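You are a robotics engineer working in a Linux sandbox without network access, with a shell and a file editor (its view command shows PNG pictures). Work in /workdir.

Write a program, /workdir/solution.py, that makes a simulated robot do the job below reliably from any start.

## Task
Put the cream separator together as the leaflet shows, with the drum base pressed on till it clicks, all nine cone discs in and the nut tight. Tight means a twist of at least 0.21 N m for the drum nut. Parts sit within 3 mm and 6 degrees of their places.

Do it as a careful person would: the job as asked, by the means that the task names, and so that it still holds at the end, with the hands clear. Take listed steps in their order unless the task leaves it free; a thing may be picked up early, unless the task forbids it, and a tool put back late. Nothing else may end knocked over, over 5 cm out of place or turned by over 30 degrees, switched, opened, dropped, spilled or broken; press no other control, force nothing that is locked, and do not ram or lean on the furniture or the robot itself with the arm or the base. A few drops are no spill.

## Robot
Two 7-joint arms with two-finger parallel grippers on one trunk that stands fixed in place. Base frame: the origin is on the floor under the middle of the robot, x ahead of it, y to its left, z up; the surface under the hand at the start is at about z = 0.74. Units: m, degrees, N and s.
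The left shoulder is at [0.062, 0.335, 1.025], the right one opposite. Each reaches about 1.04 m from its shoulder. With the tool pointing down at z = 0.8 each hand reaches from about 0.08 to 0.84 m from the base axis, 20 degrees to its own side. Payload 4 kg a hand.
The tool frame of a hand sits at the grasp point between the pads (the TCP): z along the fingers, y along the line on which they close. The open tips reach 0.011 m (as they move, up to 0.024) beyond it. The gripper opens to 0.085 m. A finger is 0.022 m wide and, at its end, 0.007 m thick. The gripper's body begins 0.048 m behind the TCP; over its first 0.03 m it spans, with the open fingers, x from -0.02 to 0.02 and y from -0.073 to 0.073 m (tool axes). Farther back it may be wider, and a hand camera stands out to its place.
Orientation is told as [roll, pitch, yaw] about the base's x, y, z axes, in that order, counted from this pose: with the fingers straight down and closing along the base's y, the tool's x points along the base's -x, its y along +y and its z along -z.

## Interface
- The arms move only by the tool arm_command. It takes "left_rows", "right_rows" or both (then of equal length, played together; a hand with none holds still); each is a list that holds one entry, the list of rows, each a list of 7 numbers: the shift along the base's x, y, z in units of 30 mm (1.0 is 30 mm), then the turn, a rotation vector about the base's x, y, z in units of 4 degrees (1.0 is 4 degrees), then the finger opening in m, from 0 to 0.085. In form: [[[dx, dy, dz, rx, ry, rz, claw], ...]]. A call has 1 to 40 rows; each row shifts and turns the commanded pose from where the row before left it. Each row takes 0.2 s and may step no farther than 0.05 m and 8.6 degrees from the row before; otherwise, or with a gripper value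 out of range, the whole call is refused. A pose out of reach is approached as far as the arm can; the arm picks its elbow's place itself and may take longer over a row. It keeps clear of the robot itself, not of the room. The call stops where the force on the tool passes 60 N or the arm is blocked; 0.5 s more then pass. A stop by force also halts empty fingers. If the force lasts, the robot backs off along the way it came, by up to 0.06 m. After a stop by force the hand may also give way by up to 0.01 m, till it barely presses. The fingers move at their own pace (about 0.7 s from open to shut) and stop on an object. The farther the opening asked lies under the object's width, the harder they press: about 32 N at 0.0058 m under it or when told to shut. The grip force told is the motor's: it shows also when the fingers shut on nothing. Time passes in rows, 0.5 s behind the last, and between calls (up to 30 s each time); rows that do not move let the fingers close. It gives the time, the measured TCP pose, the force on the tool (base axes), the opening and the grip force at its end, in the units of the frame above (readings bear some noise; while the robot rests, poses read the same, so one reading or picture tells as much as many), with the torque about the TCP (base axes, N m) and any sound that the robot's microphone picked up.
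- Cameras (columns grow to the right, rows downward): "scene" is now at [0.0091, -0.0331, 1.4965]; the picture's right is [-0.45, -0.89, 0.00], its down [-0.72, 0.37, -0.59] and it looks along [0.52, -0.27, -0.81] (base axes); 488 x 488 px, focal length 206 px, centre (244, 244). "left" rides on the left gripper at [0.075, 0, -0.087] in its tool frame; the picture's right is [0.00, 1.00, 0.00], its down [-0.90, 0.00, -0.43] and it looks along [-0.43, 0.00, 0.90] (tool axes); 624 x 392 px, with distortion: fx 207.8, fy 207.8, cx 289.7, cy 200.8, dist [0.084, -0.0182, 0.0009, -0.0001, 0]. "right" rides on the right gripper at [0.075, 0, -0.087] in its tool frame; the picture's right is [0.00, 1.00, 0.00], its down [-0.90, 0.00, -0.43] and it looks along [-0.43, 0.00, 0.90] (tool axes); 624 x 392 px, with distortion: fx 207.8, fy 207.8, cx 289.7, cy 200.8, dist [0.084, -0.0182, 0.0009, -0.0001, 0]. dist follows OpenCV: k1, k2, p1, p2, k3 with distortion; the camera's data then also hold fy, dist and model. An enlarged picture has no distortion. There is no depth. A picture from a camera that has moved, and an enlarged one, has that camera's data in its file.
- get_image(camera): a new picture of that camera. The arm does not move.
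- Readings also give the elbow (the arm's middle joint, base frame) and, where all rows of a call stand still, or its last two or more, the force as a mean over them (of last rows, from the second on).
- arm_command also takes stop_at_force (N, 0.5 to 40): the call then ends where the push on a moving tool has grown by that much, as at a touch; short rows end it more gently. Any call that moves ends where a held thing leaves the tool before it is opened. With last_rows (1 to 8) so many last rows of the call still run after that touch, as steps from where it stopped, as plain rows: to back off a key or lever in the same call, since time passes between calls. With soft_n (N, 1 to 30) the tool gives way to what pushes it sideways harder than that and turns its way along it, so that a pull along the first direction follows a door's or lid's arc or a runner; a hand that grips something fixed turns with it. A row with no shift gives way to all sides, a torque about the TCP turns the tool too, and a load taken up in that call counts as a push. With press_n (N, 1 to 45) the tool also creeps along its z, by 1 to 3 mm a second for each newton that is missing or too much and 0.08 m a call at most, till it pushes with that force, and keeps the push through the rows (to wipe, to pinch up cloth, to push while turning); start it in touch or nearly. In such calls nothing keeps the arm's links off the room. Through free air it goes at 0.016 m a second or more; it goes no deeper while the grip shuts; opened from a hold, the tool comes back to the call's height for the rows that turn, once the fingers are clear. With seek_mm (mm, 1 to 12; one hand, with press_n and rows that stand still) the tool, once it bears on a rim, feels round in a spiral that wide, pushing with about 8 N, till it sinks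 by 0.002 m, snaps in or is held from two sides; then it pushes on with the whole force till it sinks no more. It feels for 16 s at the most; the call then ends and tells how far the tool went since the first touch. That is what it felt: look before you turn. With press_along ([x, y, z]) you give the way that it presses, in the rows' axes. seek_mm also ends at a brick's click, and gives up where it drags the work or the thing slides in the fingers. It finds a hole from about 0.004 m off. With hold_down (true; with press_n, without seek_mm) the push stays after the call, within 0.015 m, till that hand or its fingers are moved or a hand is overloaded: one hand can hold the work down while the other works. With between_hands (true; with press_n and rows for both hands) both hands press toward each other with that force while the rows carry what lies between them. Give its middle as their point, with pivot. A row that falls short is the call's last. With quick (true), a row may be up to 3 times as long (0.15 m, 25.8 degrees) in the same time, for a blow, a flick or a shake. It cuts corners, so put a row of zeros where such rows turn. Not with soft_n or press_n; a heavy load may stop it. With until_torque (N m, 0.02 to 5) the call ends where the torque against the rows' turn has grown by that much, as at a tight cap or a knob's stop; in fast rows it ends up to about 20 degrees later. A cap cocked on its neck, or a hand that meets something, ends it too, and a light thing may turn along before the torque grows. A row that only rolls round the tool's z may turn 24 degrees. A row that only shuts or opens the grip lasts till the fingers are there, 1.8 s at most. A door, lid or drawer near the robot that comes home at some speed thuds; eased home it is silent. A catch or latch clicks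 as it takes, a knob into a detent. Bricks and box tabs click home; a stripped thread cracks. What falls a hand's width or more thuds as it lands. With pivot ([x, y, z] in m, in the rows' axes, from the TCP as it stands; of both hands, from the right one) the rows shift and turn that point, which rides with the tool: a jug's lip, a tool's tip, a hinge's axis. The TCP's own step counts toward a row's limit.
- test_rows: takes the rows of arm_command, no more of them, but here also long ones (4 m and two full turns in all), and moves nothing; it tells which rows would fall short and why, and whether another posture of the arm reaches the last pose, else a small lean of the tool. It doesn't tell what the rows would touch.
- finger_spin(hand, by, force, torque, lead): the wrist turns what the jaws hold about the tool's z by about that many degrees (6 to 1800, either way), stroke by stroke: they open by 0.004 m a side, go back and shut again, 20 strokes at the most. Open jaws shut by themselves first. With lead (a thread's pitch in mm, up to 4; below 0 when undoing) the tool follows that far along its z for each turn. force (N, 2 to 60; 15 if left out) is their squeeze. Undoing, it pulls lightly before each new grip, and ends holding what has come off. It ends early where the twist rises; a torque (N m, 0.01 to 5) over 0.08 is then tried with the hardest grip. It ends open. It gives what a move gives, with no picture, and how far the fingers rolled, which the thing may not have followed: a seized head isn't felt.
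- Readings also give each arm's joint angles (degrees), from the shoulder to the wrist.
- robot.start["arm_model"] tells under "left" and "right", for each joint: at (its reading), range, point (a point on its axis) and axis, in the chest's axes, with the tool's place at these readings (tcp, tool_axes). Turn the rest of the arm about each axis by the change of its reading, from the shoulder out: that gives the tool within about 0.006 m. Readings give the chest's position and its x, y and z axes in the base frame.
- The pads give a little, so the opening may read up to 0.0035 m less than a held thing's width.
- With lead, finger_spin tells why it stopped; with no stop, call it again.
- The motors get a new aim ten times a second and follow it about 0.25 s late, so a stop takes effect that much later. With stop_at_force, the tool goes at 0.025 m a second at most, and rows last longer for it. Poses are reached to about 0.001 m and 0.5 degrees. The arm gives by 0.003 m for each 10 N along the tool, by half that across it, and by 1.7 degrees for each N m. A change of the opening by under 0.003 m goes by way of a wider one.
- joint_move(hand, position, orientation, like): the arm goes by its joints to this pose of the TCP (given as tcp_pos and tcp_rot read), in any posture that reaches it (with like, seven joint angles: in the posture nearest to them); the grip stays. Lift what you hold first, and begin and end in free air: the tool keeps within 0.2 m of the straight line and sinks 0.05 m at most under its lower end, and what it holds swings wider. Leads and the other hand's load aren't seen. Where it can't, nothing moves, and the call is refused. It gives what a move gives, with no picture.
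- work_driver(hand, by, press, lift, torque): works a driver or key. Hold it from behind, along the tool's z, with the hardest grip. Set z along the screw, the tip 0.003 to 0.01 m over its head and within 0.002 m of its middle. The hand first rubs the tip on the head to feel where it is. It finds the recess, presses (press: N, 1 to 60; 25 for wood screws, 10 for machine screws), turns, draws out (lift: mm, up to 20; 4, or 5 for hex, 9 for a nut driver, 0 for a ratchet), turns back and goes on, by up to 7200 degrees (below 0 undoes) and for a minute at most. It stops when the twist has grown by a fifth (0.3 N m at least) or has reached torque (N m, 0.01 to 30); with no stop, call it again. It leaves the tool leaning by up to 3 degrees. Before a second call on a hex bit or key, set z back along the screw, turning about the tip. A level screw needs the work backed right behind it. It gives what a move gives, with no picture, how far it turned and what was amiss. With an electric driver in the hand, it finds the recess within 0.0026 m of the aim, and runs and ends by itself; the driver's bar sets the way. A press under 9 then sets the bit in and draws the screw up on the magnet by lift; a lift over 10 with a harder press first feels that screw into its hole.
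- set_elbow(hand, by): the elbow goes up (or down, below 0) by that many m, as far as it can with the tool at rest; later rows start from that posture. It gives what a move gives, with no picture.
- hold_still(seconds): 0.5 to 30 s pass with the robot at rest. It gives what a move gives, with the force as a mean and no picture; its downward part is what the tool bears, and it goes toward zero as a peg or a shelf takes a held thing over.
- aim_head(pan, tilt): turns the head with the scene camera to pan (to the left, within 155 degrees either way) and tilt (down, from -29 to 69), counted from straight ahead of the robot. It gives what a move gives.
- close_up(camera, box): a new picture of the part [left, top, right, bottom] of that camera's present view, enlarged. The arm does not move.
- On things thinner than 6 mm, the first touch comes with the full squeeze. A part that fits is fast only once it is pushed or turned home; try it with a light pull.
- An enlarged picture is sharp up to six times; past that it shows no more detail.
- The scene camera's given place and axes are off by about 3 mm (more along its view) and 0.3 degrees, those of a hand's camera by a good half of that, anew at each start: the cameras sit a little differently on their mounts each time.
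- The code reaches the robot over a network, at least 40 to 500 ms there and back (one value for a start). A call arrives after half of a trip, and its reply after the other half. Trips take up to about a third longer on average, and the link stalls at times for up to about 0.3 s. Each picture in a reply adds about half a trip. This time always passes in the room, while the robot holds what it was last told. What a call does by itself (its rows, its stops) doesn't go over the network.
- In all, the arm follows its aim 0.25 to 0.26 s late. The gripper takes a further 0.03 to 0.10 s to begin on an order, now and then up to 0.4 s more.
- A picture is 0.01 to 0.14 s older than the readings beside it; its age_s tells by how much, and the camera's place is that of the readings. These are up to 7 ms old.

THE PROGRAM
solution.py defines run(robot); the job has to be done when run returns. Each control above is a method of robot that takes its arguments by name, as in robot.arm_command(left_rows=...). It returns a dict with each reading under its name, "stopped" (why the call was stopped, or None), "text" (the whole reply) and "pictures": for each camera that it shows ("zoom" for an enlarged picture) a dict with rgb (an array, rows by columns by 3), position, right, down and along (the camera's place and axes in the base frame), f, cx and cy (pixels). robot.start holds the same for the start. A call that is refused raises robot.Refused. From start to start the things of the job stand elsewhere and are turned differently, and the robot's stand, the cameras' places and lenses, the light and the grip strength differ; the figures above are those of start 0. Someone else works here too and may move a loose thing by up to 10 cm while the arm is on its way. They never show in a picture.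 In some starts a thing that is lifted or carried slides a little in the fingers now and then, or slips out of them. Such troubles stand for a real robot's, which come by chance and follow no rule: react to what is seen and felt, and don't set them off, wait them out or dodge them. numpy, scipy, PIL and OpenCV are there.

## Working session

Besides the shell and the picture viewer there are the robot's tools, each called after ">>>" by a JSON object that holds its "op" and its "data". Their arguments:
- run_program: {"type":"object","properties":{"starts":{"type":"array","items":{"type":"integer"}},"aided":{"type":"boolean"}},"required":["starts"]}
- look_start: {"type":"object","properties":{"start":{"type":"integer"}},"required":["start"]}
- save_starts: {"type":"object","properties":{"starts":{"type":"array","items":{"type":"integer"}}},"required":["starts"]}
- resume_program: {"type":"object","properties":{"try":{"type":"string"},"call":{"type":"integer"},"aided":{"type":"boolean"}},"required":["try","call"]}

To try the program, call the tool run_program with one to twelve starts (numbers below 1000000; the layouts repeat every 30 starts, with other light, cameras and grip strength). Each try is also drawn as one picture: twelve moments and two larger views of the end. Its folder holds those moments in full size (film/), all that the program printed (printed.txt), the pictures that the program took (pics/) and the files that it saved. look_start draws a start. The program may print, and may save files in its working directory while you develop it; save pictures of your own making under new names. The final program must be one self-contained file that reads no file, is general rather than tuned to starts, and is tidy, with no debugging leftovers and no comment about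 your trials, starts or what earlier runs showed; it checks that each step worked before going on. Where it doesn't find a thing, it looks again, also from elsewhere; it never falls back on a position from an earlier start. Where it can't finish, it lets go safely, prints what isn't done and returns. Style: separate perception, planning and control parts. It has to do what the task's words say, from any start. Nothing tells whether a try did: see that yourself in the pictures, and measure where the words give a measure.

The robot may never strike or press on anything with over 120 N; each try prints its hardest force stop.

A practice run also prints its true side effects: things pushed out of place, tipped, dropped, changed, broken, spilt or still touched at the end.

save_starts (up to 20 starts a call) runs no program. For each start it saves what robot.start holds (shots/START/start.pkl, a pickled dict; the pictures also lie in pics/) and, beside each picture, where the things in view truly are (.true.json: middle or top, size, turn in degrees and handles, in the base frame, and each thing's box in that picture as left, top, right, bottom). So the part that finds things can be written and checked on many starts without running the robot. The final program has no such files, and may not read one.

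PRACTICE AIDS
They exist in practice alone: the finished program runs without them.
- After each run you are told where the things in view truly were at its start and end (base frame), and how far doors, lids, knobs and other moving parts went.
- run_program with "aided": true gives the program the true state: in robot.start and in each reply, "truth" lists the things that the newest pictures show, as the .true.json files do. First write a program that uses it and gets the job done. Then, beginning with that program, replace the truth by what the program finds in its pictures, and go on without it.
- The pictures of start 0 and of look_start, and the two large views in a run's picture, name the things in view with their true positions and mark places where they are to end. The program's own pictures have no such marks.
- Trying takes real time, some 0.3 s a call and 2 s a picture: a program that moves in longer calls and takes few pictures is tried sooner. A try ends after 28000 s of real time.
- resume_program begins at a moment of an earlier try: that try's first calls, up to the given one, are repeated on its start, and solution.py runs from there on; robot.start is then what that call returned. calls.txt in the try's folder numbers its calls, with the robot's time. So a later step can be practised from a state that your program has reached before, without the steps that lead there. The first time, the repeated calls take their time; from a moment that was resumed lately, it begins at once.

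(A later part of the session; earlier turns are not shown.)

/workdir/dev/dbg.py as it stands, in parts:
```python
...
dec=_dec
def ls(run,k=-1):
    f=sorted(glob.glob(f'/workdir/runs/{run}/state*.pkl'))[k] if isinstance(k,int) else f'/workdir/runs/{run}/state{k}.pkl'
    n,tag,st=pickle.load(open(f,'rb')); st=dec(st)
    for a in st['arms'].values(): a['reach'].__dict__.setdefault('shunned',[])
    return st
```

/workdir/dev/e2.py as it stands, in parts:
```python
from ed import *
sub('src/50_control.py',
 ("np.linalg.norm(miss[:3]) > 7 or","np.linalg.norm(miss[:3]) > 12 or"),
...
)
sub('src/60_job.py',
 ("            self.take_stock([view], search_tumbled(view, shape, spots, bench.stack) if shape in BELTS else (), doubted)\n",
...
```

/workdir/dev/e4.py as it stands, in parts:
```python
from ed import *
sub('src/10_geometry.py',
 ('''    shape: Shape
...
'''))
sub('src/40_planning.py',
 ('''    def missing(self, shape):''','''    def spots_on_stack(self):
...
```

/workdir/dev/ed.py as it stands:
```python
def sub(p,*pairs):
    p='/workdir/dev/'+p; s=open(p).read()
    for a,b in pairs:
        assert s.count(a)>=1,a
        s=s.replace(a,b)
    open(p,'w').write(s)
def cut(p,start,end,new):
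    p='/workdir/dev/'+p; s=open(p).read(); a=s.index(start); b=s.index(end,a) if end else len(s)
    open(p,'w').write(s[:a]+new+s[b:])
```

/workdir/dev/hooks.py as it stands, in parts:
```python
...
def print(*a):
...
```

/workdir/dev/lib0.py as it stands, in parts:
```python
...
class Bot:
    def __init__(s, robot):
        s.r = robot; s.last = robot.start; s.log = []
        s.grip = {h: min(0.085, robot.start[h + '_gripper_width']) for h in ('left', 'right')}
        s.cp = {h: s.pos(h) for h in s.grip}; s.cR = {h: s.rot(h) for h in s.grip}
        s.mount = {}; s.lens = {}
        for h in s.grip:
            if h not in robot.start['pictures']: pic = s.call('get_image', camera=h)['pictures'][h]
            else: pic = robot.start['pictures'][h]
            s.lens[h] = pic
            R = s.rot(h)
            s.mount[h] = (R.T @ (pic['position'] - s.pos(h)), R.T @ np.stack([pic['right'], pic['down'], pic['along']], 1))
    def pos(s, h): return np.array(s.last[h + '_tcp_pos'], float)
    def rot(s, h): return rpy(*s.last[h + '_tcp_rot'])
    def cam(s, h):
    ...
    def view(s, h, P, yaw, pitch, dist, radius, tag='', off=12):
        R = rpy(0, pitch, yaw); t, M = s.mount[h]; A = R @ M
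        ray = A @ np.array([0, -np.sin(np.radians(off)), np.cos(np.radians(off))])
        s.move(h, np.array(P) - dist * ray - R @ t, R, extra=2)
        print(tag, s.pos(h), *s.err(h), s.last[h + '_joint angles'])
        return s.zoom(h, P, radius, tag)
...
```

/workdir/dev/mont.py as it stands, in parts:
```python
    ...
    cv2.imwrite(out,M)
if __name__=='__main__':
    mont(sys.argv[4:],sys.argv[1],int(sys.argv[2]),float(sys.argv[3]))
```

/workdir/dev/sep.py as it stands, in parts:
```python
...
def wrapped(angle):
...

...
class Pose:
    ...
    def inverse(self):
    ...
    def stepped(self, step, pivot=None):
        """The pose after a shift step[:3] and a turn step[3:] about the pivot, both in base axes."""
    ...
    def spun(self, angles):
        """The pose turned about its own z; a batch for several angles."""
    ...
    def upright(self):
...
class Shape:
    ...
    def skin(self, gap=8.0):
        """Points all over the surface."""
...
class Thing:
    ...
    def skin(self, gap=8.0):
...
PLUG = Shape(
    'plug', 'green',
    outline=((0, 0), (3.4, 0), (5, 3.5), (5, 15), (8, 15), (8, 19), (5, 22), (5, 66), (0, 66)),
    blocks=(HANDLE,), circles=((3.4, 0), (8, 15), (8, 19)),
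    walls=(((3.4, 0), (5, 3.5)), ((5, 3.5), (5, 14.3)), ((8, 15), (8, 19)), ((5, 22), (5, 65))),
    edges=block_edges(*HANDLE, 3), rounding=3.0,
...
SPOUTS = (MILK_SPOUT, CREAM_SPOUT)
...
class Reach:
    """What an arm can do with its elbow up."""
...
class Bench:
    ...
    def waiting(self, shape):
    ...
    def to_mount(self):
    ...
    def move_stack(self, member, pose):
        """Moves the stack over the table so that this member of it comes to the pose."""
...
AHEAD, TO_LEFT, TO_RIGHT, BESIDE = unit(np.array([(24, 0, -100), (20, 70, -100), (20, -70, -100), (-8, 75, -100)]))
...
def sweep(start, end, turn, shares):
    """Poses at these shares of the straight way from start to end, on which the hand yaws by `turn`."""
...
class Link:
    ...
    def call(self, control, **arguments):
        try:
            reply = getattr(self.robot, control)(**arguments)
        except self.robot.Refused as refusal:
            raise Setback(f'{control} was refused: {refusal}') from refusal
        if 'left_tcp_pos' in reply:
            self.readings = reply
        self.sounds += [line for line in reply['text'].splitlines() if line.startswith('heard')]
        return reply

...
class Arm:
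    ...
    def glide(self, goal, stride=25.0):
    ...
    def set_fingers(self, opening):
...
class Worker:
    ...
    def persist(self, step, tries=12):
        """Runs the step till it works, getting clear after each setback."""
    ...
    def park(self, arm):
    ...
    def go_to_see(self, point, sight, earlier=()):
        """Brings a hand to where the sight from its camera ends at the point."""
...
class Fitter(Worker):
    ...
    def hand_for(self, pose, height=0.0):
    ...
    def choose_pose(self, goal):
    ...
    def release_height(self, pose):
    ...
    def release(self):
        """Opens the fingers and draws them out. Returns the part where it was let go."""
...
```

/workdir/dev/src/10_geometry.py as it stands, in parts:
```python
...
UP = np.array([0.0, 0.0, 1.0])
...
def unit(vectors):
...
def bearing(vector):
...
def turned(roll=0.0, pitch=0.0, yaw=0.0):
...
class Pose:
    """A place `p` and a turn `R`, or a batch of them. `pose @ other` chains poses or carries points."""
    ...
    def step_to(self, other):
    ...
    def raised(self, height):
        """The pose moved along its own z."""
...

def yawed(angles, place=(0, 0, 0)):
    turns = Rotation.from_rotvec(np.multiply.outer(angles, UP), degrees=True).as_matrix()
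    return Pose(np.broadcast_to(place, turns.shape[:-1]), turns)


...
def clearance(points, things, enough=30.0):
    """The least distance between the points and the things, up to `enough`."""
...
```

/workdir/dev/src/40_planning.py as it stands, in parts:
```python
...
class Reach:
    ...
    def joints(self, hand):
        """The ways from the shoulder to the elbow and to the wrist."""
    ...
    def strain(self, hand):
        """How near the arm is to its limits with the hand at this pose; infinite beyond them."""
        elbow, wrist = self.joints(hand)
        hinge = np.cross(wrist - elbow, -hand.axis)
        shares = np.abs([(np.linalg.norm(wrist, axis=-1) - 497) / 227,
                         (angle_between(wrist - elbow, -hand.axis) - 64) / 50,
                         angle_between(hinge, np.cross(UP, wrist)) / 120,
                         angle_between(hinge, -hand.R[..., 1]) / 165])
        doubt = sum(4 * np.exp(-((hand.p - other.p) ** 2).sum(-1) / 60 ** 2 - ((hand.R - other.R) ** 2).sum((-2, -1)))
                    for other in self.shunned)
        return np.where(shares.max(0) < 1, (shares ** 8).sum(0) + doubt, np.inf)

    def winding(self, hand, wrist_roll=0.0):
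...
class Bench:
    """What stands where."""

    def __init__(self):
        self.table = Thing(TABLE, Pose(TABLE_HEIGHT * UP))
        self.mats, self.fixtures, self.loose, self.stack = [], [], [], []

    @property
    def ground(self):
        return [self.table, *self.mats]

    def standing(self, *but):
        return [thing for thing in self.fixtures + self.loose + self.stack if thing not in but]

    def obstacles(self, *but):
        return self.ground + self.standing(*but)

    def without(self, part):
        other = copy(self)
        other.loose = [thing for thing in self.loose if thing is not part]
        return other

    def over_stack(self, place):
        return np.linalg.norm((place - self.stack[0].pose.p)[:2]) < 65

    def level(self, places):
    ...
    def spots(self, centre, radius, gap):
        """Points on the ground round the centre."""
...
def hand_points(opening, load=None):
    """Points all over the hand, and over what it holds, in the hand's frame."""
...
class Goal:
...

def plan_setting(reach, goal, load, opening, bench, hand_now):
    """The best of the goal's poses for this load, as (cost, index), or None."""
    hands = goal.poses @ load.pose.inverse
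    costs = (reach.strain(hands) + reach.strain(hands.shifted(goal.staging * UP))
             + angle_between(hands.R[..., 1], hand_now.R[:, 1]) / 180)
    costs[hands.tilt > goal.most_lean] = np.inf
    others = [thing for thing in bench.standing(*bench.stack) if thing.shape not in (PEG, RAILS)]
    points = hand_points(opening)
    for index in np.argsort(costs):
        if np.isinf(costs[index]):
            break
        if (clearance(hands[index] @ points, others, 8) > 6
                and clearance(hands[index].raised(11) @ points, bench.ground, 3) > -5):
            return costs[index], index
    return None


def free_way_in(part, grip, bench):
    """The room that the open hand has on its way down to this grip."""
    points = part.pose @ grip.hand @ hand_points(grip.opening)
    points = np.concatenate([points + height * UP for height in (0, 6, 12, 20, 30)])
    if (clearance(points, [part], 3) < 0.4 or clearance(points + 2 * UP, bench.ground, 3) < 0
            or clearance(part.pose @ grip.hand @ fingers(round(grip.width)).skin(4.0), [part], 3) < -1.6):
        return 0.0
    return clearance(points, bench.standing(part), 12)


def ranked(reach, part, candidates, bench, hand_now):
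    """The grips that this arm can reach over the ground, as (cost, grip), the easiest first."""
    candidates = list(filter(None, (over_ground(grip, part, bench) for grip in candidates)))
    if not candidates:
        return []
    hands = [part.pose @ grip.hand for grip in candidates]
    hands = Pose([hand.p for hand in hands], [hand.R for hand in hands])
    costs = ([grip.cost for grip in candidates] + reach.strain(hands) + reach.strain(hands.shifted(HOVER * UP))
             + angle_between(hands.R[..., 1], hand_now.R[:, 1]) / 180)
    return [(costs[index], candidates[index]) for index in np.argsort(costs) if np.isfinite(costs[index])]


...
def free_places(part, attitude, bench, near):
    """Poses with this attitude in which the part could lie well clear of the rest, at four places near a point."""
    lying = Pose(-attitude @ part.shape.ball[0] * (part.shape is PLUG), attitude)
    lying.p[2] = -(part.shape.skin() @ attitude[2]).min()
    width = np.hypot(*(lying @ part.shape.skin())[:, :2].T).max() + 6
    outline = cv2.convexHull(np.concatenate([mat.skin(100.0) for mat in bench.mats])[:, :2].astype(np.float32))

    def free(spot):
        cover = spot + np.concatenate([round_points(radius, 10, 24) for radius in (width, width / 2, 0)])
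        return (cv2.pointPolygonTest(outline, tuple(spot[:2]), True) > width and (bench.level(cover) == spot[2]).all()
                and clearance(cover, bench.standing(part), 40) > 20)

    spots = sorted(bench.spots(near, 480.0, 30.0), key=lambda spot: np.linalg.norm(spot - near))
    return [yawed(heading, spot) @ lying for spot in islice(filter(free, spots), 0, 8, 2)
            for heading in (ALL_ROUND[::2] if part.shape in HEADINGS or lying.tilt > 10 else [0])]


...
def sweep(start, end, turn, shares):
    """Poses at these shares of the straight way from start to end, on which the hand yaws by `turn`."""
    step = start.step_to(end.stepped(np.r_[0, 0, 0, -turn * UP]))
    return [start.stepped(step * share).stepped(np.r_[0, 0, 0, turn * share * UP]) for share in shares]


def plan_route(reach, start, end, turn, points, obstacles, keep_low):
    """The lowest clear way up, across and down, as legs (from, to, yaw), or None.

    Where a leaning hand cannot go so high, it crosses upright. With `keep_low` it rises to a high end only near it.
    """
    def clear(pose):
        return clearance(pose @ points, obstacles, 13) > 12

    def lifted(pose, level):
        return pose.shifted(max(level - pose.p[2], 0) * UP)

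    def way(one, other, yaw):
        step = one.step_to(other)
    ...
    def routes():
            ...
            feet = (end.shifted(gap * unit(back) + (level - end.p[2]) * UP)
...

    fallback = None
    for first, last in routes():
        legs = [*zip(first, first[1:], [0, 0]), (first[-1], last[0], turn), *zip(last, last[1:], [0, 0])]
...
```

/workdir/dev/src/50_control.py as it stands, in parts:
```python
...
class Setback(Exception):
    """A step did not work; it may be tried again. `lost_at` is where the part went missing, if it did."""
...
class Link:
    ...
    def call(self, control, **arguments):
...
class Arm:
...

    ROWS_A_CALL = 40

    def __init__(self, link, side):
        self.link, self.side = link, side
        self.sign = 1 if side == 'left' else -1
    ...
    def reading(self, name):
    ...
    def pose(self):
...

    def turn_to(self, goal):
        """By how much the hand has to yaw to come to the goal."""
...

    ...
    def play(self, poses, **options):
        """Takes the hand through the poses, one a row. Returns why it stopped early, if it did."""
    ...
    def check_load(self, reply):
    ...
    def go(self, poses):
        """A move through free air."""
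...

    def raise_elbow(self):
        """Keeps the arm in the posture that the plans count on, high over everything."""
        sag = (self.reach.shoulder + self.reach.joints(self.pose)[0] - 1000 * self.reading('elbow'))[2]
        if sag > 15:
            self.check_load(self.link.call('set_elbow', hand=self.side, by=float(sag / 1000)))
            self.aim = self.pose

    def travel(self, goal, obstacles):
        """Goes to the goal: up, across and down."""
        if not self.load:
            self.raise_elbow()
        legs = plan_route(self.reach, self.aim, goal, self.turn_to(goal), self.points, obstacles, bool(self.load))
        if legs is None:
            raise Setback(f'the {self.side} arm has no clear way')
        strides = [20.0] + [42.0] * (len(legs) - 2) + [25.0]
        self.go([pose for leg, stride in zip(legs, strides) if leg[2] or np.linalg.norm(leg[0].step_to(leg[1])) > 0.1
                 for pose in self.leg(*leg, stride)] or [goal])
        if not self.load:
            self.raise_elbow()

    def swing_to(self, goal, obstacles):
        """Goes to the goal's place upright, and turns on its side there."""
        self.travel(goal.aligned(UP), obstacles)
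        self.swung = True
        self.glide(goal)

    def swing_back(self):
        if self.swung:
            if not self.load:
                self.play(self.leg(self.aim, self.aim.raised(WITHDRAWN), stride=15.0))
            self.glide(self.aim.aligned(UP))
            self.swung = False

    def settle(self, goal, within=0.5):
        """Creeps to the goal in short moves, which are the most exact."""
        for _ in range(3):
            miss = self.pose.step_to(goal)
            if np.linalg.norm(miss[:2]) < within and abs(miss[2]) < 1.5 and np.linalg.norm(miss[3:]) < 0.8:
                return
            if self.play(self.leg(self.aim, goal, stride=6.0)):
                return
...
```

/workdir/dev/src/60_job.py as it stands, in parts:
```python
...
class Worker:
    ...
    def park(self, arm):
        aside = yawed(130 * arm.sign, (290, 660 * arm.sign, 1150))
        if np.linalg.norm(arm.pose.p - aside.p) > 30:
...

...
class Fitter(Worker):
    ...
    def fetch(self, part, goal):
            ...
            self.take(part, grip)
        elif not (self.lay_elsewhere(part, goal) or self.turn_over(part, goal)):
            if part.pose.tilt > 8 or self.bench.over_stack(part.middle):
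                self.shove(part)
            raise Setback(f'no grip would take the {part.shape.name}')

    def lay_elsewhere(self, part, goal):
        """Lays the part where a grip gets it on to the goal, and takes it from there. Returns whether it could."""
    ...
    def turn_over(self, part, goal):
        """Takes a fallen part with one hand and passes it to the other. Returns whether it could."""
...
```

```bash
cd /workdir/dev; cp -r src /workdir/v/src_024; python3 - <<'E'
from ed import *
P='src/40_planning.py'
sub(P,('''        """How near the arm is to its limits with the hand at this pose; infinite beyond them."""''','''        """How near the arm is to its limits with the hand at this pose.

        It is infinite beyond them, and where the arm has been let down twice.
        """'''),
('''        return np.where(shares.max(0) < 1, (shares ** 8).sum(0) + doubt, np.inf)
''','''        return np.where((shares.max(0) < 1) & (doubt < 6), (shares ** 8).sum(0) + doubt, np.inf)

    def faults(self, hands):
        """How ill a way through these poses suits the arm. With the elbow over it, the shoulder may wind up."""
        elbow, wrist = self.joints(hands)
        outward = (elbow * unit(wrist * (1, 1, 0))).sum(-1)
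        return 20 * np.isinf(self.strain(hands)).sum() + (outward < 40).sum()
'''),
('''def plan_setting(reach''','''def headroom(points, place, bench):
    """The room that a hand has on its way down past the tall things, if it goes to a place beside the stack."""
    heights = () if bench.over_stack(place) else range(45, 270, 25)
    return min((clearance(points + height * UP, bench.hiders, 17) - 5 for height in heights), default=12.0)


def plan_setting(reach'''),
('''                and clearance(hands[index].raised(11) @ points, bench.ground, 3) > -5):''','''                and clearance(hands[index].raised(11) @ points, bench.ground, 3) > -5
                and headroom(hands[index] @ points, goal.poses.p[index], bench) > 3):'''),
('''    points = part.pose @ grip.hand @ hand_points(grip.opening)
    points = np.concatenate([points + height * UP for height in (0, 6, 12, 20, 30)])
''','''    hand = part.pose @ grip.hand @ hand_points(grip.opening)
    points = np.concatenate([hand + height * UP for height in (0, 6, 12, 20, 30)])
'''),
('''    return clearance(points, bench.standing(part), 12)
''','''    return min(clearance(points, bench.standing(part), 12), headroom(hand, part.middle, bench))
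'''),
('''    hands = [part.pose @ grip.hand for grip in candidates]
    hands = Pose([hand.p for hand in hands], [hand.R for hand in hands])
''','''    hands = part.pose @ batch([grip.hand for grip in candidates])
'''),
('''at four places near a point."""''','''at some places near a point."""'''),
('''                and clearance(cover, bench.standing(part), 40) > 20)
''','''                and clearance(cover, bench.standing(part), 40) > 20 and clearance(cover, bench.stack[:1], 70) > 50)
'''),
('''    spots = sorted(bench.spots(near, 480.0, 30.0), key=lambda spot: np.linalg.norm(spot - near))
    return [yawed(heading, spot) @ lying for spot in islice(filter(free, spots), 0, 8, 2)
''','''    spots = []
    for spot in sorted(bench.spots(near, 480.0, 30.0), key=lambda spot: np.linalg.norm(spot - near)):
        if len(spots) < 6 and all(np.linalg.norm(spot - other) > 65 for other in spots) and free(spot):
            spots.append(spot)
    return [yawed(heading, spot) @ lying for spot in spots
'''),
('''    """The lowest clear way up, across and down, as legs (from, to, yaw), or None.
''','''    """The clear way up, across and down that suits the arm best, as legs (from, to, yaw), or None.
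'''))
cut(P,'    fallback = None\n',None,'''    best, least_faults = None, np.inf
    for first, last in routes():
        legs = [*zip(first, first[1:], [0, 0]), (first[-1], last[0], turn), *zip(last, last[1:], [0, 0])]
        faults = reach.faults(batch([pose for leg in legs for pose in way(*leg)[1:-1]] or [end]))
        crossing = [leg for leg in legs if np.abs(leg[0].step_to(leg[1])[[0, 1, 3, 4, 5]]).max() > 0.1
                    or leg in legs[1:-1]]
        if faults < least_faults and all(clear(pose) for leg in crossing for pose in way(*leg)):
            best, least_faults = legs, faults
        if not least_faults:
            break
    return best


''')
sub('src/10_geometry.py',('''def yawed(''','''def batch(poses):
    return Pose([pose.p for pose in poses], [pose.R for pose in poses])


def yawed('''))
C='src/50_control.py'
cut(C,'    def raise_elbow(self):','    def swing_to(','''    def raise_elbow(self):
        """Keeps the elbow high over everything."""
        sag = (self.reach.shoulder + self.reach.joints(self.pose)[0] - 1000 * self.reading('elbow'))[2]
        if sag > 15 and not (self.load or self.wound_up):
            self.link.call('set_elbow', hand=self.side, by=float(sag / 1000))
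            self.aim = self.pose

    def unwind(self, obstacles):
        """Turns a wound-up shoulder back, with the hand high over everything."""
        side = self.direction + 20 * self.sign * np.sign(self.reading('joint angles')[0])
        high = yawed(side + 180, self.reach.shoulder + turned(yaw=side) @ self.HIGH_PLACE)
        self.go_round(high, obstacles)
        reply = self.link.call('joint_move', hand=self.side, position=(high.p / 1000).tolist(),
                               orientation=[0.0, 0.0, float(high.heading)],
                               like=[float(-self.sign * side), *self.HIGH_POSTURE])
        self.aim = self.pose
        self.check_load(reply)

    def go_round(self, goal, obstacles):
        """Goes up, across and down to the goal. Where the arm cannot go on, it comes back across."""
        legs = plan_route(self.reach, self.aim, goal, self.turn_to(goal), self.points, obstacles, bool(self.load))
        if legs is None:
            self.reach.shunned.append(goal)
            raise Setback(f'the {self.side} arm has no clear way')
        strides = [20.0] + [42.0] * (len(legs) - 2) + [25.0]
        ways = [self.leg(*leg, stride) if leg[2] or np.linalg.norm(leg[0].step_to(leg[1])) > 0.1 else []
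                for leg, stride in zip(legs, strides)]
        poses = list(chain(*ways)) or [goal]
        try:
            self.go(poses)
        except Setback as setback:
            reached = np.argmin([np.linalg.norm(self.pose.step_to(pose)) for pose in poses])
            back = poses[len(ways[0]):reached][::-1]
            if back and setback.lost_at is None:
                self.play(self.leg(self.aim, back[0]) + back)
            raise

    def travel(self, goal, obstacles):
        """Goes to the goal, in the posture that the plans count on."""
        self.raise_elbow()
        for _ in range(2):
            if self.wound_up:
                self.unwind(obstacles)
            self.go_round(goal, obstacles)
            self.raise_elbow()
            if not self.wound_up:
                return

''')
sub(C,('''    ROWS_A_CALL = 40
''','''    ROWS_A_CALL = 40
    HIGH_PLACE = (420, 0, 130)  # for the hand, from the shoulder
    HIGH_POSTURE = (15, 0, 69, 0, 96, 0)  # of the joints there, but for the first
'''),
('''    def turn_to(self''','''    @property
    def direction(self):
        """In which the wrist lies from the shoulder."""
        return bearing(self.reach.joints(self.pose)[1])

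    @property
    def wound_up(self):
        """Whether the first joint has turned the wrong way round, so that it is near its stop."""
        return abs(self.reading('joint angles')[0] + self.sign * self.direction) > 90

    def turn_to(self'''))
sub('src/60_job.py',('''        elif not (self.lay_elsewhere(part, goal) or self.turn_over(part, goal)):
''','''        elif not (self.lay_elsewhere(part, goal) or self.turn_over(part, goal)):
            for arm in self.arms.values():
                arm.reach.shunned.clear()
'''))
E
tail -c 300 src/40_planning.py | cat -A | tail -5; python3 - <<'E'
import numpy as np
r,h=420,130+309
span=np.hypot(r,h); el=np.degrees(np.arctan2(h,r)); a=np.degrees(np.arccos((420**2+span**2-314**2)/(2*420*span))); b=180-np.degrees(np.arccos((420**2+314**2-span**2)/(2*420*314)))
print(90-el-a,b,180-(90-el-a)-b)
E
python3 u1.py
```

```text
        if not least_faults:$
            break$
    return best$
$
$
14.8645664091001 69.09260890540497 96.04282468549494
plug (436.5,-317.0,748.0) tilt 92.8 hd -118.6 stack (608.4,-281.2,740.0) tilt 0.0 hd -179.8 992.7366079876422
left None
right None
plug (347.2,-202.6,748.9) tilt 92.9 hd 88.9 stack (497.3,-274.6,740.0) tilt 0.0 hd -177.0 993.464666309384
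left None
right None
```

```bash
cd /workdir/dev; cat > kin.py <<'E'
"""Kinematic dry run of the planning: python3 kin.py FIRSTPART SEED0 N RUN..."""
from dbg import *
import sep, time
class Fake:
    class Refused(Exception): pass
    def __init__(s):
        s.start=pickle.load(open('/workdir/shots/0/start.pkl','rb')); s.pose={}; s.roll={}; s.w={}
        for side,sg in (('left',1),('right',-1)):
            s.pose[side]=yawed(130*sg,(290,660*sg,1150)); s.roll[side]=130.*sg; s.w[side]=85.
        s.reach={side:Reach(np.array([62,335.*sg,1025])) for side,sg in (('left',1),('right',-1))}
        s.start=dict(s.start,**s.reply()); s.limit=None; s.bench=None; s.least=99; s.who=None
    def reply(s):
        r=dict(stopped=None,text='')
        for side,sg in (('left',1),('right',-1)):
            p=s.pose[side]; e,w=s.reach[side].joints(p); b=bearing(w)
            r[side+'_tcp_pos']=p.p/1000; r[side+'_tcp_rot']=Rotation.from_matrix(p.R).as_euler('xyz',degrees=True)
            r[side+'_gripper_width']=s.w[side]/1000; r[side+'_elbow']=(s.reach[side].shoulder+e)/1000
            r[side+'_joint angles']=[-sg*b,0,0,0,0,0,-sg*(s.roll[side]-b-180*sg)]
        return r
    def arm_command(s,**k):
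        for side in ('left','right'):
            for row in k.get(side+'_rows',[[]])[0]:
                assert np.linalg.norm(row[:3])*30<=50 and np.linalg.norm(row[3:6])*4<=8.6,row
                q=s.pose[side].stepped(np.array(row[:6])*(30,30,30,4,4,4))
                s.roll[side]+=wrapped(bearing(q.R[:,1])-bearing(s.pose[side].R[:,1])); s.pose[side]=q
                if not JOB[0].arms[side].load: s.w[side]=row[6]*1000
                c=clearance(q@hand_points(s.w[side]),s.bench.hiders,20)
                if c<s.least and not s.bench.over_stack(q.p) and np.linalg.norm((q.p-s.bench.stack[0].pose.p)[:2])>80: s.least,s.who=c,(s.bench.to_mount[0].name,q.p.round())
        return s.reply()
JOB=[None]; LOG=[]
_pr=sep.plan_route
def pr(reach,start,end,turn,points,obstacles,keep_low):
    legs=_pr(reach,start,end,turn,points,obstacles,keep_low)
    if legs:
        hs=batch([p for l in legs for p in sweep(l[0],l[1],l[2],np.linspace(0,1,int(np.linalg.norm(l[0].p-l[1].p)/15)+3))[1:-1]])
        bad=int(np.isinf(reach.strain(hs)).sum()); f=reach.faults(hs)-20*bad
        if bad>1 or f>0: LOG.append(f'{JOB[0].bench.to_mount[0].name if JOB[0].bench.to_mount else ""}:{"L" if reach.shoulder[1]>0 else "R"} unreachable {bad} sing {f} {start.p.round()}->{end.p.round()}')
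        if bad>3: reach.shunned.append(end); raise Setback('unreachable')
    return legs
sep.plan_route=pr
class Dry(Job):
    def measure(s,part): pass
    def measure_load(s,also=()): return True
    def grasp(s,arm,part,grip,way):
        hand=part.pose@grip.hand; arm.opening=grip.opening; arm.glide(hand); arm.set_fingers(grip.width); arm.reach.shunned.clear()
        arm.load,arm.load_width=Thing(part.shape,arm.pose.inverse@part.pose),arm.width
    def lower(s,pose,goal,height): s.arm.glide(s.hand_for(pose,height)); return True
    def read_label(s,views=()): s.go_to_see(s.bench.stack[0].pose@(150,0,30),240*AHEAD); return True
    def lay_elsewhere(s,part,goal):
        r=super().lay_elsewhere(part,goal); LOG.append(f'lay {part.shape.name} {r} {s.arm.side} {s.origin.p.round()}'); return r
    def insert(s,goal):
        pose=s.choose_pose(goal); s.travel(s.hand_for(pose,goal.staging)); s.lower(pose,goal,s.release_height(pose)); s.done=s.release(); s.done.pose=pose
    def confirm(s,shape,goal):
        s.bench.loose.remove(s.done); s.bench.stack.append(s.done); s.lost_at=None; return True
def dry(run,first,seed):
    fs=sorted(glob.glob(f'/workdir/runs/{run}/state*.pkl')); st=None
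    for f in fs:
        n,tag,x=pickle.load(open(f,'rb'))
        if tag==first: st=dec(x); break
    if st is None: return
    robot=Fake(); job=Dry(robot); JOB[0]=job; b=job.bench=robot.bench=st['bench']; LOG.clear(); rng=np.random.default_rng(seed)
    if seed:
        h=b.stack[0]; b.move_stack(h,h.pose.spun(rng.uniform(-12,12)+rng.choice([0,0,0,0,90,-90,180])))
        for p in b.loose:
            if p.shape in (PLUG,*SPOUTS):
                for _ in range(20):
                    q=p.pose.stepped(np.r_[0,0,0,0,0,rng.uniform(0,360)],p.middle if p.shape is PLUG else None)
                    if p.pose.tilt<30 and p.shape is PLUG or clearance(q@p.shape.skin(),b.standing(p))>12: p.pose=q; break
    t=time.time()
    try:
        while b.to_mount:
            if not b.waiting(b.to_mount[0]) and not job.arm.load: LOG.append('unknown '+b.to_mount[0].name); break
            job.persist(job.mount,6)
        job.park(job.arm)
    except Setback as e: LOG.append('FAILED '+str(e))
    print(run,seed,f'{time.time()-t:.0f}s least {robot.least:.0f}',robot.who if robot.least<8 else '',' | '.join(LOG),flush=True)
if __name__=='__main__':
    for run in sys.argv[4:]:
        for seed in range(int(sys.argv[2]),int(sys.argv[2])+int(sys.argv[3])): dry(run,sys.argv[1],seed)
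E
cd /workdir/dev; (python3 kin.py plug 0 3 024_start33 024_start18 024_start31 024_start32 024_start34 > /workdir/v/k1.txt 2>&1 &  sleep 2; python3 kin.py plug 0 3 024_start35 024_start36 024_start37 024_start43 024_start19 > /workdir/v/k2.txt 2>&1; wait); cat /workdir/v/k1.txt /workdir/v/k2.txt | cut -c1-400
```

```text
/workdir/dev/sep.py:1480: UserWarning: Gimbal lock detected. Setting third angle to zero since it is not possible to uniquely determine all angles.
  reply = getattr(self.robot, control)(**arguments)
024_start33 0 15s least 20  plug:L unreachable 0 sing 31 [ 290.  660. 1150.]->[ 366. -118.  897.] | plug:L unreachable 0 sing 31 [ 366. -118.  897.]->[ 290.  660. 1150.] | plug:R unreachable 0 sing 8 [ 518. -101.  828.]->[ 290. -660. 1150.] | plug:L unreachable 0 sing 20 [ 290.  660. 1150.]->[ 518. -101.  842.] | lay plug True left [ 447. -101.  758.] | :L unreachable 0 sing 41 [ 593. -281. 1103.]
024_start33 1 2s least 20  
024_start33 2 10s least 20  plug:L unreachable 0 sing 31 [ 290.  660. 1150.]->[ 366. -118.  897.] | plug:L unreachable 0 sing 31 [ 366. -118.  897.]->[ 290.  660. 1150.] | lay plug True right [ 539. -699.  758.] | plug:R unreachable 0 sing 1 [ 580. -627.  773.]->[ 591. -280. 1097.]
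024_start18 0 15s least 15  plug:L unreachable 0 sing 39 [ 290.  660. 1150.]->[ 211. -253.  896.] | plug:L unreachable 0 sing 39 [ 211. -253.  896.]->[ 290.  660. 1150.] | plug:R unreachable 0 sing 21 [ 332. -248.  828.]->[ 290. -660. 1150.] | plug:L unreachable 0 sing 32 [ 290.  660. 1150.]->[ 332. -248.  834.] | lay plug True left [ 296. -311.  750.] | :L unreachable 0 sing 42 [ 480. -276. 1103.
024_start18 1 5s least 20  
024_start18 2 6s least 20  plug:R unreachable 0 sing 2 [ 516. -763.  777.]->[ 478. -274. 1098.] | :R unreachable 0 sing 2 [ 478. -274. 1059.]->[ 290. -660. 1150.]
024_start31 0 4s least 20  plug:R unreachable 0 sing 1 [ 493. -599.  774.]->[ 492. -141. 1069.] | :R unreachable 0 sing 15 [ 492. -141. 1061.]->[ 290. -660. 1150.]
024_start31 1 1s least 20  
024_start31 2 4s least 20  :R unreachable 0 sing 11 [ 493. -139. 1175.]->[ 290. -660. 1150.]
024_start32 0 5s least 20  plug:R unreachable 0 sing 9 [ 555. -703.  770.]->[ 388. -281. 1099.] | :R unreachable 0 sing 24 [ 388. -281. 1059.]->[ 290. -660. 1150.]
024_start32 1 3s least 20  :R unreachable 0 sing 13 [ 406. -302. 1110.]->[ 290. -660. 1150.]
024_start32 2 9s least 20  lay plug True right [ 472. -722.  759.] | plug:R unreachable 0 sing 12 [ 514. -649.  772.]->[ 388. -280. 1099.] | :R unreachable 0 sing 24 [ 388. -280. 1059.]->[ 290. -660. 1150.]
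024_start34 0 5s least 20  plug:R unreachable 0 sing 1 [ 608. -668.  772.]->[ 534. -231. 1097.] | :R unreachable 0 sing 2 [ 534. -231. 1058.]->[ 290. -660. 1150.]
024_start34 1 4s least 20  
024_start34 2 8s least 20  plug:L unreachable 0 sing 37 [ 290.  660. 1150.]->[ 258. -227.  895.] | plug:L unreachable 0 sing 37 [ 258. -227.  895.]->[ 290.  660. 1150.] | lay plug True right [ 646. -715.  759.] | plug:R unreachable 0 sing 1 [ 646. -632.  774.]->[ 534. -230. 1097.] | :R unreachable 0 sing 1 [ 534. -230. 1058.]->[ 290. -660. 1150.]
024_start35 0 1s least 18  
024_start35 1 1s least 20  
024_start35 2 1s least 20  
024_start36 0 6s least 14  plug:L unreachable 0 sing 30 [ 290.  660. 1150.]->[350.  68. 895.] | plug:L unreachable 0 sing 30 [350.  68. 895.]->[ 290.  660. 1150.] | lay plug True right [ 523. -513.  758.]
024_start36 1 1s least 20  
024_start36 2 3s least 20  
024_start37 0 9s least 20  plug:L unreachable 0 sing 36 [ 290.  660. 1150.]->[ 274. -190.  895.] | plug:L unreachable 0 sing 36 [ 274. -190.  895.]->[ 290.  660. 1150.] | lay plug True right [ 581. -673.  758.] | plug:R unreachable 0 sing 2 [ 622. -600.  773.]->[ 485. -223. 1097.] | :R unreachable 0 sing 8 [ 485. -223. 1058.]->[ 290. -660. 1150.]
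024_start37 1 1s least 20  
024_start37 2 7s least 20  plug:L unreachable 0 sing 36 [ 290.  660. 1150.]->[ 274. -190.  895.] | plug:L unreachable 0 sing 36 [ 274. -190.  895.]->[ 290.  660. 1150.] | lay plug True right [ 581. -673.  757.] | plug:R unreachable 0 sing 2 [ 622. -600.  772.]->[ 485. -221. 1097.] | :R unreachable 0 sing 8 [ 485. -221. 1058.]->[ 290. -660. 1150.]
024_start43 0 4s least 20  :R unreachable 0 sing 18 [ 471.  -77. 1058.]->[ 290. -660. 1150.]
024_start43 1 2s least 20  :R unreachable 0 sing 14 [ 487. -102. 1058.]->[ 290. -660. 1150.]
Setback: unreachable.
Setback: unreachable.
Traceback (most recent call last):
  File "/workdir/dev/kin.py", line 79, in <module>
    for seed in range(int(sys.argv[2]),int(sys.argv[2])+int(sys.argv[3])): dry(run,sys.argv[1],seed)
                                                                           ~~~^^^^^^^^^^^^^^^^^^^^^^
  File "/workdir/dev/kin.py", line 73, in dry
    job.persist(job.mount,6)
    ~~~~~~~~~~~^^^^^^^^^^^^^
  File "/workdir/dev/sep.py", line 1759, in persist
    return step()
  File "/workdir/dev/sep.py", line 2410, in mount
    if self.confirm(shape, goal):
       ~~~~~~~~~~~~^^^^^^^^^^^^^
  File "/workdir/dev/kin.py", line 54, in confirm
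    s.bench.loose.remove(s.done); s.bench.stack.append(s.done); s.lost_at=None; return True
                         ^^^^^^
AttributeError: 'Dry' object has no attribute 'done'
```

```bash
cd /workdir/dev; python3 - <<'E'
from ed import *
P='src/40_planning.py'
sub(P,('''    return [start.stepped(step * share).stepped(np.r_[0, 0, 0, turn * share * UP]) for share in shares]
''','''    swings = Rotation.from_rotvec(np.outer(shares, step[3:]), degrees=True).as_matrix()
    return list(Pose(start.p + np.outer(shares, step[:3]), yawed(turn * shares).R @ swings @ start.R))
'''))
cut(P,'    best, least_faults = None, np.inf\n',None,'''    def across(one, other, bulge):
        middle, = sweep(one, other, turn, np.array([0.5]))
        middle.p += bulge * unit((middle.p - reach.shoulder) * (1, 1, 0))
        return [(one, middle, turn / 2), (middle, other, turn / 2)] if bulge else [(one, other, turn)]

    best, least_faults = None, np.inf
    for bulge, (first, last) in product((0, 110, -110, -200), routes()):
        legs = [*zip(first, first[1:], [0, 0]), *across(first[-1], last[0], bulge), *zip(last, last[1:], [0, 0])]
        faults = reach.faults(batch([pose for leg in legs for pose in way(*leg)[1:]])) + abs(bulge) / 30
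        crossing = [leg for leg in legs if np.abs(leg[0].step_to(leg[1])[[0, 1, 3, 4, 5]]).max() > 0.1
                    or leg in legs[1:-1]]
        if faults < least_faults and all(clear(pose) for leg in crossing for pose in way(*leg)):
            best, least_faults = legs, faults
        if least_faults <= abs(bulge) / 30:
            break
    return best


''')
sub(P,('''    Where a leaning hand cannot go so high, it crosses upright. With `keep_low` it rises to a high end only near it.
''','''    Where a leaning hand cannot go so high, it crosses upright. With `keep_low` it rises to a high end only near it.
    The way across may bulge away from the shoulder or toward it.
'''))
sub('kin.py',("JOB[0]=job;","JOB[0]=job; job.arm=job.arms[st['arm']];"),("    def confirm(s,shape,goal):\n","    done=None\n    def confirm(s,shape,goal):\n        if s.done not in s.bench.loose: return False\n"),("import sep, time","import sep, time, warnings; warnings.simplefilter('ignore')"),("if bad>1 or f>0","if bad>1 or f>8"))
sub('src/60_job.py',("(290, 660 * arm.sign, 1150)","(370, 660 * arm.sign, 1150)"))
sub('kin.py',("(290,660*sg","(370,660*sg"))
E
(python3 kin.py plug 0 4 024_start33 024_start18 024_start31 024_start32 024_start34 > /workdir/v/k1.txt 2>&1 &  sleep 2; python3 kin.py plug 0 4 024_start35 024_start36 024_start37 024_start43 024_start19 > /workdir/v/k2.txt 2>&1; wait); cat /workdir/v/k1.txt /workdir/v/k2.txt | cut -c1-400
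```

```text
024_start33 0 13s least 20  lay plug True left [ 447. -101.  758.] | :L unreachable 0 sing 21 [ 593. -281. 1103.]->[ 370.  660. 1150.]
024_start33 1 2s least 20  
024_start33 2 8s least 20  lay plug True right [ 539. -699.  758.]
024_start33 3 6s least 20  lay plug True right [ 539. -699.  758.]
024_start18 0 15s least 15  lay plug True left [ 296. -311.  750.] | :L unreachable 0 sing 36 [ 480. -276. 1103.]->[ 370.  660. 1150.]
024_start18 1 5s least 20  
024_start18 2 7s least 20  
024_start18 3 6s least 20  
024_start31 0 5s least 20  
024_start31 1 2s least 20  
024_start31 2 4s least 20  
024_start31 3 4s least 20  
024_start32 0 6s least 20  plug:R unreachable 0 sing 9 [ 555. -703.  770.]->[ 388. -281. 1099.] | :R unreachable 0 sing 19 [ 388. -281. 1059.]->[ 370. -660. 1150.]
024_start32 1 4s least 20  
024_start32 2 10s least 20  lay plug True right [ 472. -722.  759.] | :R unreachable 0 sing 15 [ 388. -280. 1059.]->[ 370. -660. 1150.]
024_start32 3 11s least 20  lay plug True right [ 472. -722.  758.]
024_start34 0 5s least 20  
024_start34 1 4s least 20  
024_start34 2 6s least 20  lay plug True right [ 646. -715.  759.]
024_start34 3 6s least 20  lay plug True right [ 646. -715.  759.]
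024_start35 0 2s least 18  
024_start35 1 1s least 20  
024_start35 2 1s least 20  
024_start35 3 2s least 20  
024_start36 0 5s least 14  lay plug True right [ 523. -513.  758.]
024_start36 1 2s least 20  
024_start36 2 4s least 20  
024_start36 3 4s least 20  
024_start37 0 8s least 20  lay plug True right [ 551. -613.  758.]
024_start37 1 2s least 20  
024_start37 2 6s least 20  lay plug True right [ 601. -678.  757.]
024_start37 3 6s least 20  lay plug True right [ 581. -673.  757.]
024_start43 0 4s least 20  
024_start43 1 2s least 20  
024_start43 2 4s least 20  
024_start43 3 3s least 20  
024_start19 0 1s least 20  
024_start19 1 1s least 17  
024_start19 2 1s least 20  
024_start19 3 1s least 19  
```

```bash
cd /workdir/dev; sed -i 's/if bad>1 or f>8/if bad>1/' kin.py; (timeout 560 python3 kin.py 'milk spout' 1 3 024_start33 024_start18 024_start31 024_start32 024_start34 020_start8 020_start9 021_start10 021_start11 024_start42 > /workdir/v/k1.txt 2>&1 &  sleep 2; timeout 560 python3 kin.py 'milk spout' 1 3 024_start35 024_start36 024_start37 024_start43 024_start19 023_start14 023_start15 023_start16 023_start17 > /workdir/v/k2.txt 2>&1; wait); cat /workdir/v/k1.txt /workdir/v/k2.txt | cut -c1-400
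```

```text
024_start33 1 10s least 16  
024_start33 2 14s least 8 ('float', array([ 584., -150.,  788.])) lay plug True right [ 539. -699.  758.]
024_start33 3 11s least 8 ('float', array([ 584., -150.,  788.])) 
024_start18 1 10s least 16  
024_start18 2 14s least 12  lay plug True right [ 519. -735.  758.]
024_start18 3 11s least 13  lay plug True right [ 489. -675.  758.]
024_start31 1 8s least 13  
024_start31 2 13s least 14  lay plug True right [ 381. -528.  757.]
024_start31 3 14s least 13  plug:L unreachable 2 sing 0 [ 457. -552.  769.]->[ 493. -137. 1099.]
024_start32 1 8s least 13  
024_start32 2 16s least 20  lay plug True right [ 472. -722.  758.]
024_start32 3 16s least 18  lay plug True right [ 472. -722.  758.]
024_start34 1 8s least 12  
024_start34 2 10s least 12  
024_start34 3 10s least 14  lay plug True right [ 682. -653.  759.]
020_start8 1 6s least 15  
020_start8 2 7s least 18  
020_start8 3 7s least 16  
020_start9 1 8s least 14  
020_start9 2 9s least 12  
020_start9 3 8s least 14  
021_start10 1 0s least 99  unknown drum nut
021_start10 2 0s least 99  unknown drum nut
021_start10 3 0s least 99  unknown drum nut
021_start11 1 0s least 99  unknown cone disc
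021_start11 2 0s least 99  unknown cone disc
021_start11 3 0s least 99  unknown cone disc
024_start42 1 18s least 16  lay plug True right [ 405. -599.  757.]
024_start42 2 10s least 13  
024_start42 3 10s least 12  
024_start35 1 8s least 15  
024_start35 2 6s least 20  
024_start35 3 6s least 14  
Setback: unreachable.
Setback: unreachable.
Setback: unreachable.
Setback: unreachable.
Setback: unreachable.
Setback: unreachable.
024_start36 1 11s least 20  float:R unreachable 5 sing 0 [ 599. -127.  965.]->[ 726. -144.  849.] | float:R unreachable 5 sing 0 [ 599. -127.  965.]->[ 726. -144.  849.] | float:R unreachable 5 sing 0 [ 599. -127.  965.]->[ 728. -150.  851.] | float:R unreachable 5 sing 0 [ 599. -127.  965.]->[ 726. -144.  849.] | float:R unreachable 5 sing 0 [ 599. -127.  965.]->[ 726. -144.  849.] | float:R unre
Setback: unreachable.
Setback: unreachable.
Setback: unreachable.
Setback: unreachable.
Setback: unreachable.
Setback: unreachable.
024_start36 2 12s least 20  float:R unreachable 5 sing 0 [ 599. -127.  965.]->[ 726. -144.  849.] | float:R unreachable 5 sing 0 [ 599. -127.  965.]->[ 726. -144.  849.] | float:R unreachable 5 sing 0 [ 599. -127.  965.]->[ 728. -150.  851.] | float:R unreachable 5 sing 0 [ 599. -127.  965.]->[ 726. -144.  849.] | float:R unreachable 5 sing 0 [ 599. -127.  965.]->[ 726. -144.  849.] | float:R unre
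Setback: unreachable.
Setback: unreachable.
Setback: unreachable.
024_start36 3 14s least 13  float:R unreachable 5 sing 0 [ 599. -127.  965.]->[ 726. -144.  849.] | float:R unreachable 5 sing 0 [ 599. -127.  965.]->[ 726. -144.  849.] | float:R unreachable 5 sing 0 [ 599. -127.  965.]->[ 726. -144.  849.] | float:R unreachable 3 sing 0 [ 599. -127.  965.]->[ 728. -150.  851.]
024_start37 1 8s least 14  
024_start37 2 10s least 14  
024_start37 3 11s least 13  
024_start43 1 8s least 13  
024_start43 2 13s least 14  
024_start43 3 10s least 14  
024_start19 1 6s least 10  
024_start19 2 6s least 12  
024_start19 3 7s least 13  
023_start14 1 7s least 7 ('float', array([ 407., -154.,  795.])) 
023_start14 2 7s least 7 ('float', array([ 407., -154.,  788.])) 
023_start14 3 7s least 6 ('float', array([ 407., -154.,  801.])) 
023_start15 1 10s least 5 ('float', array([ 327., -273.,  783.])) 
023_start15 2 9s least 15  
023_start15 3 10s least 13  
023_start16 1 7s least 15  
023_start16 2 10s least 14  
023_start16 3 10s least 14  
023_start17 1 7s least 13  
023_start17 2 10s least 14  
023_start17 3 8s least 12  
```

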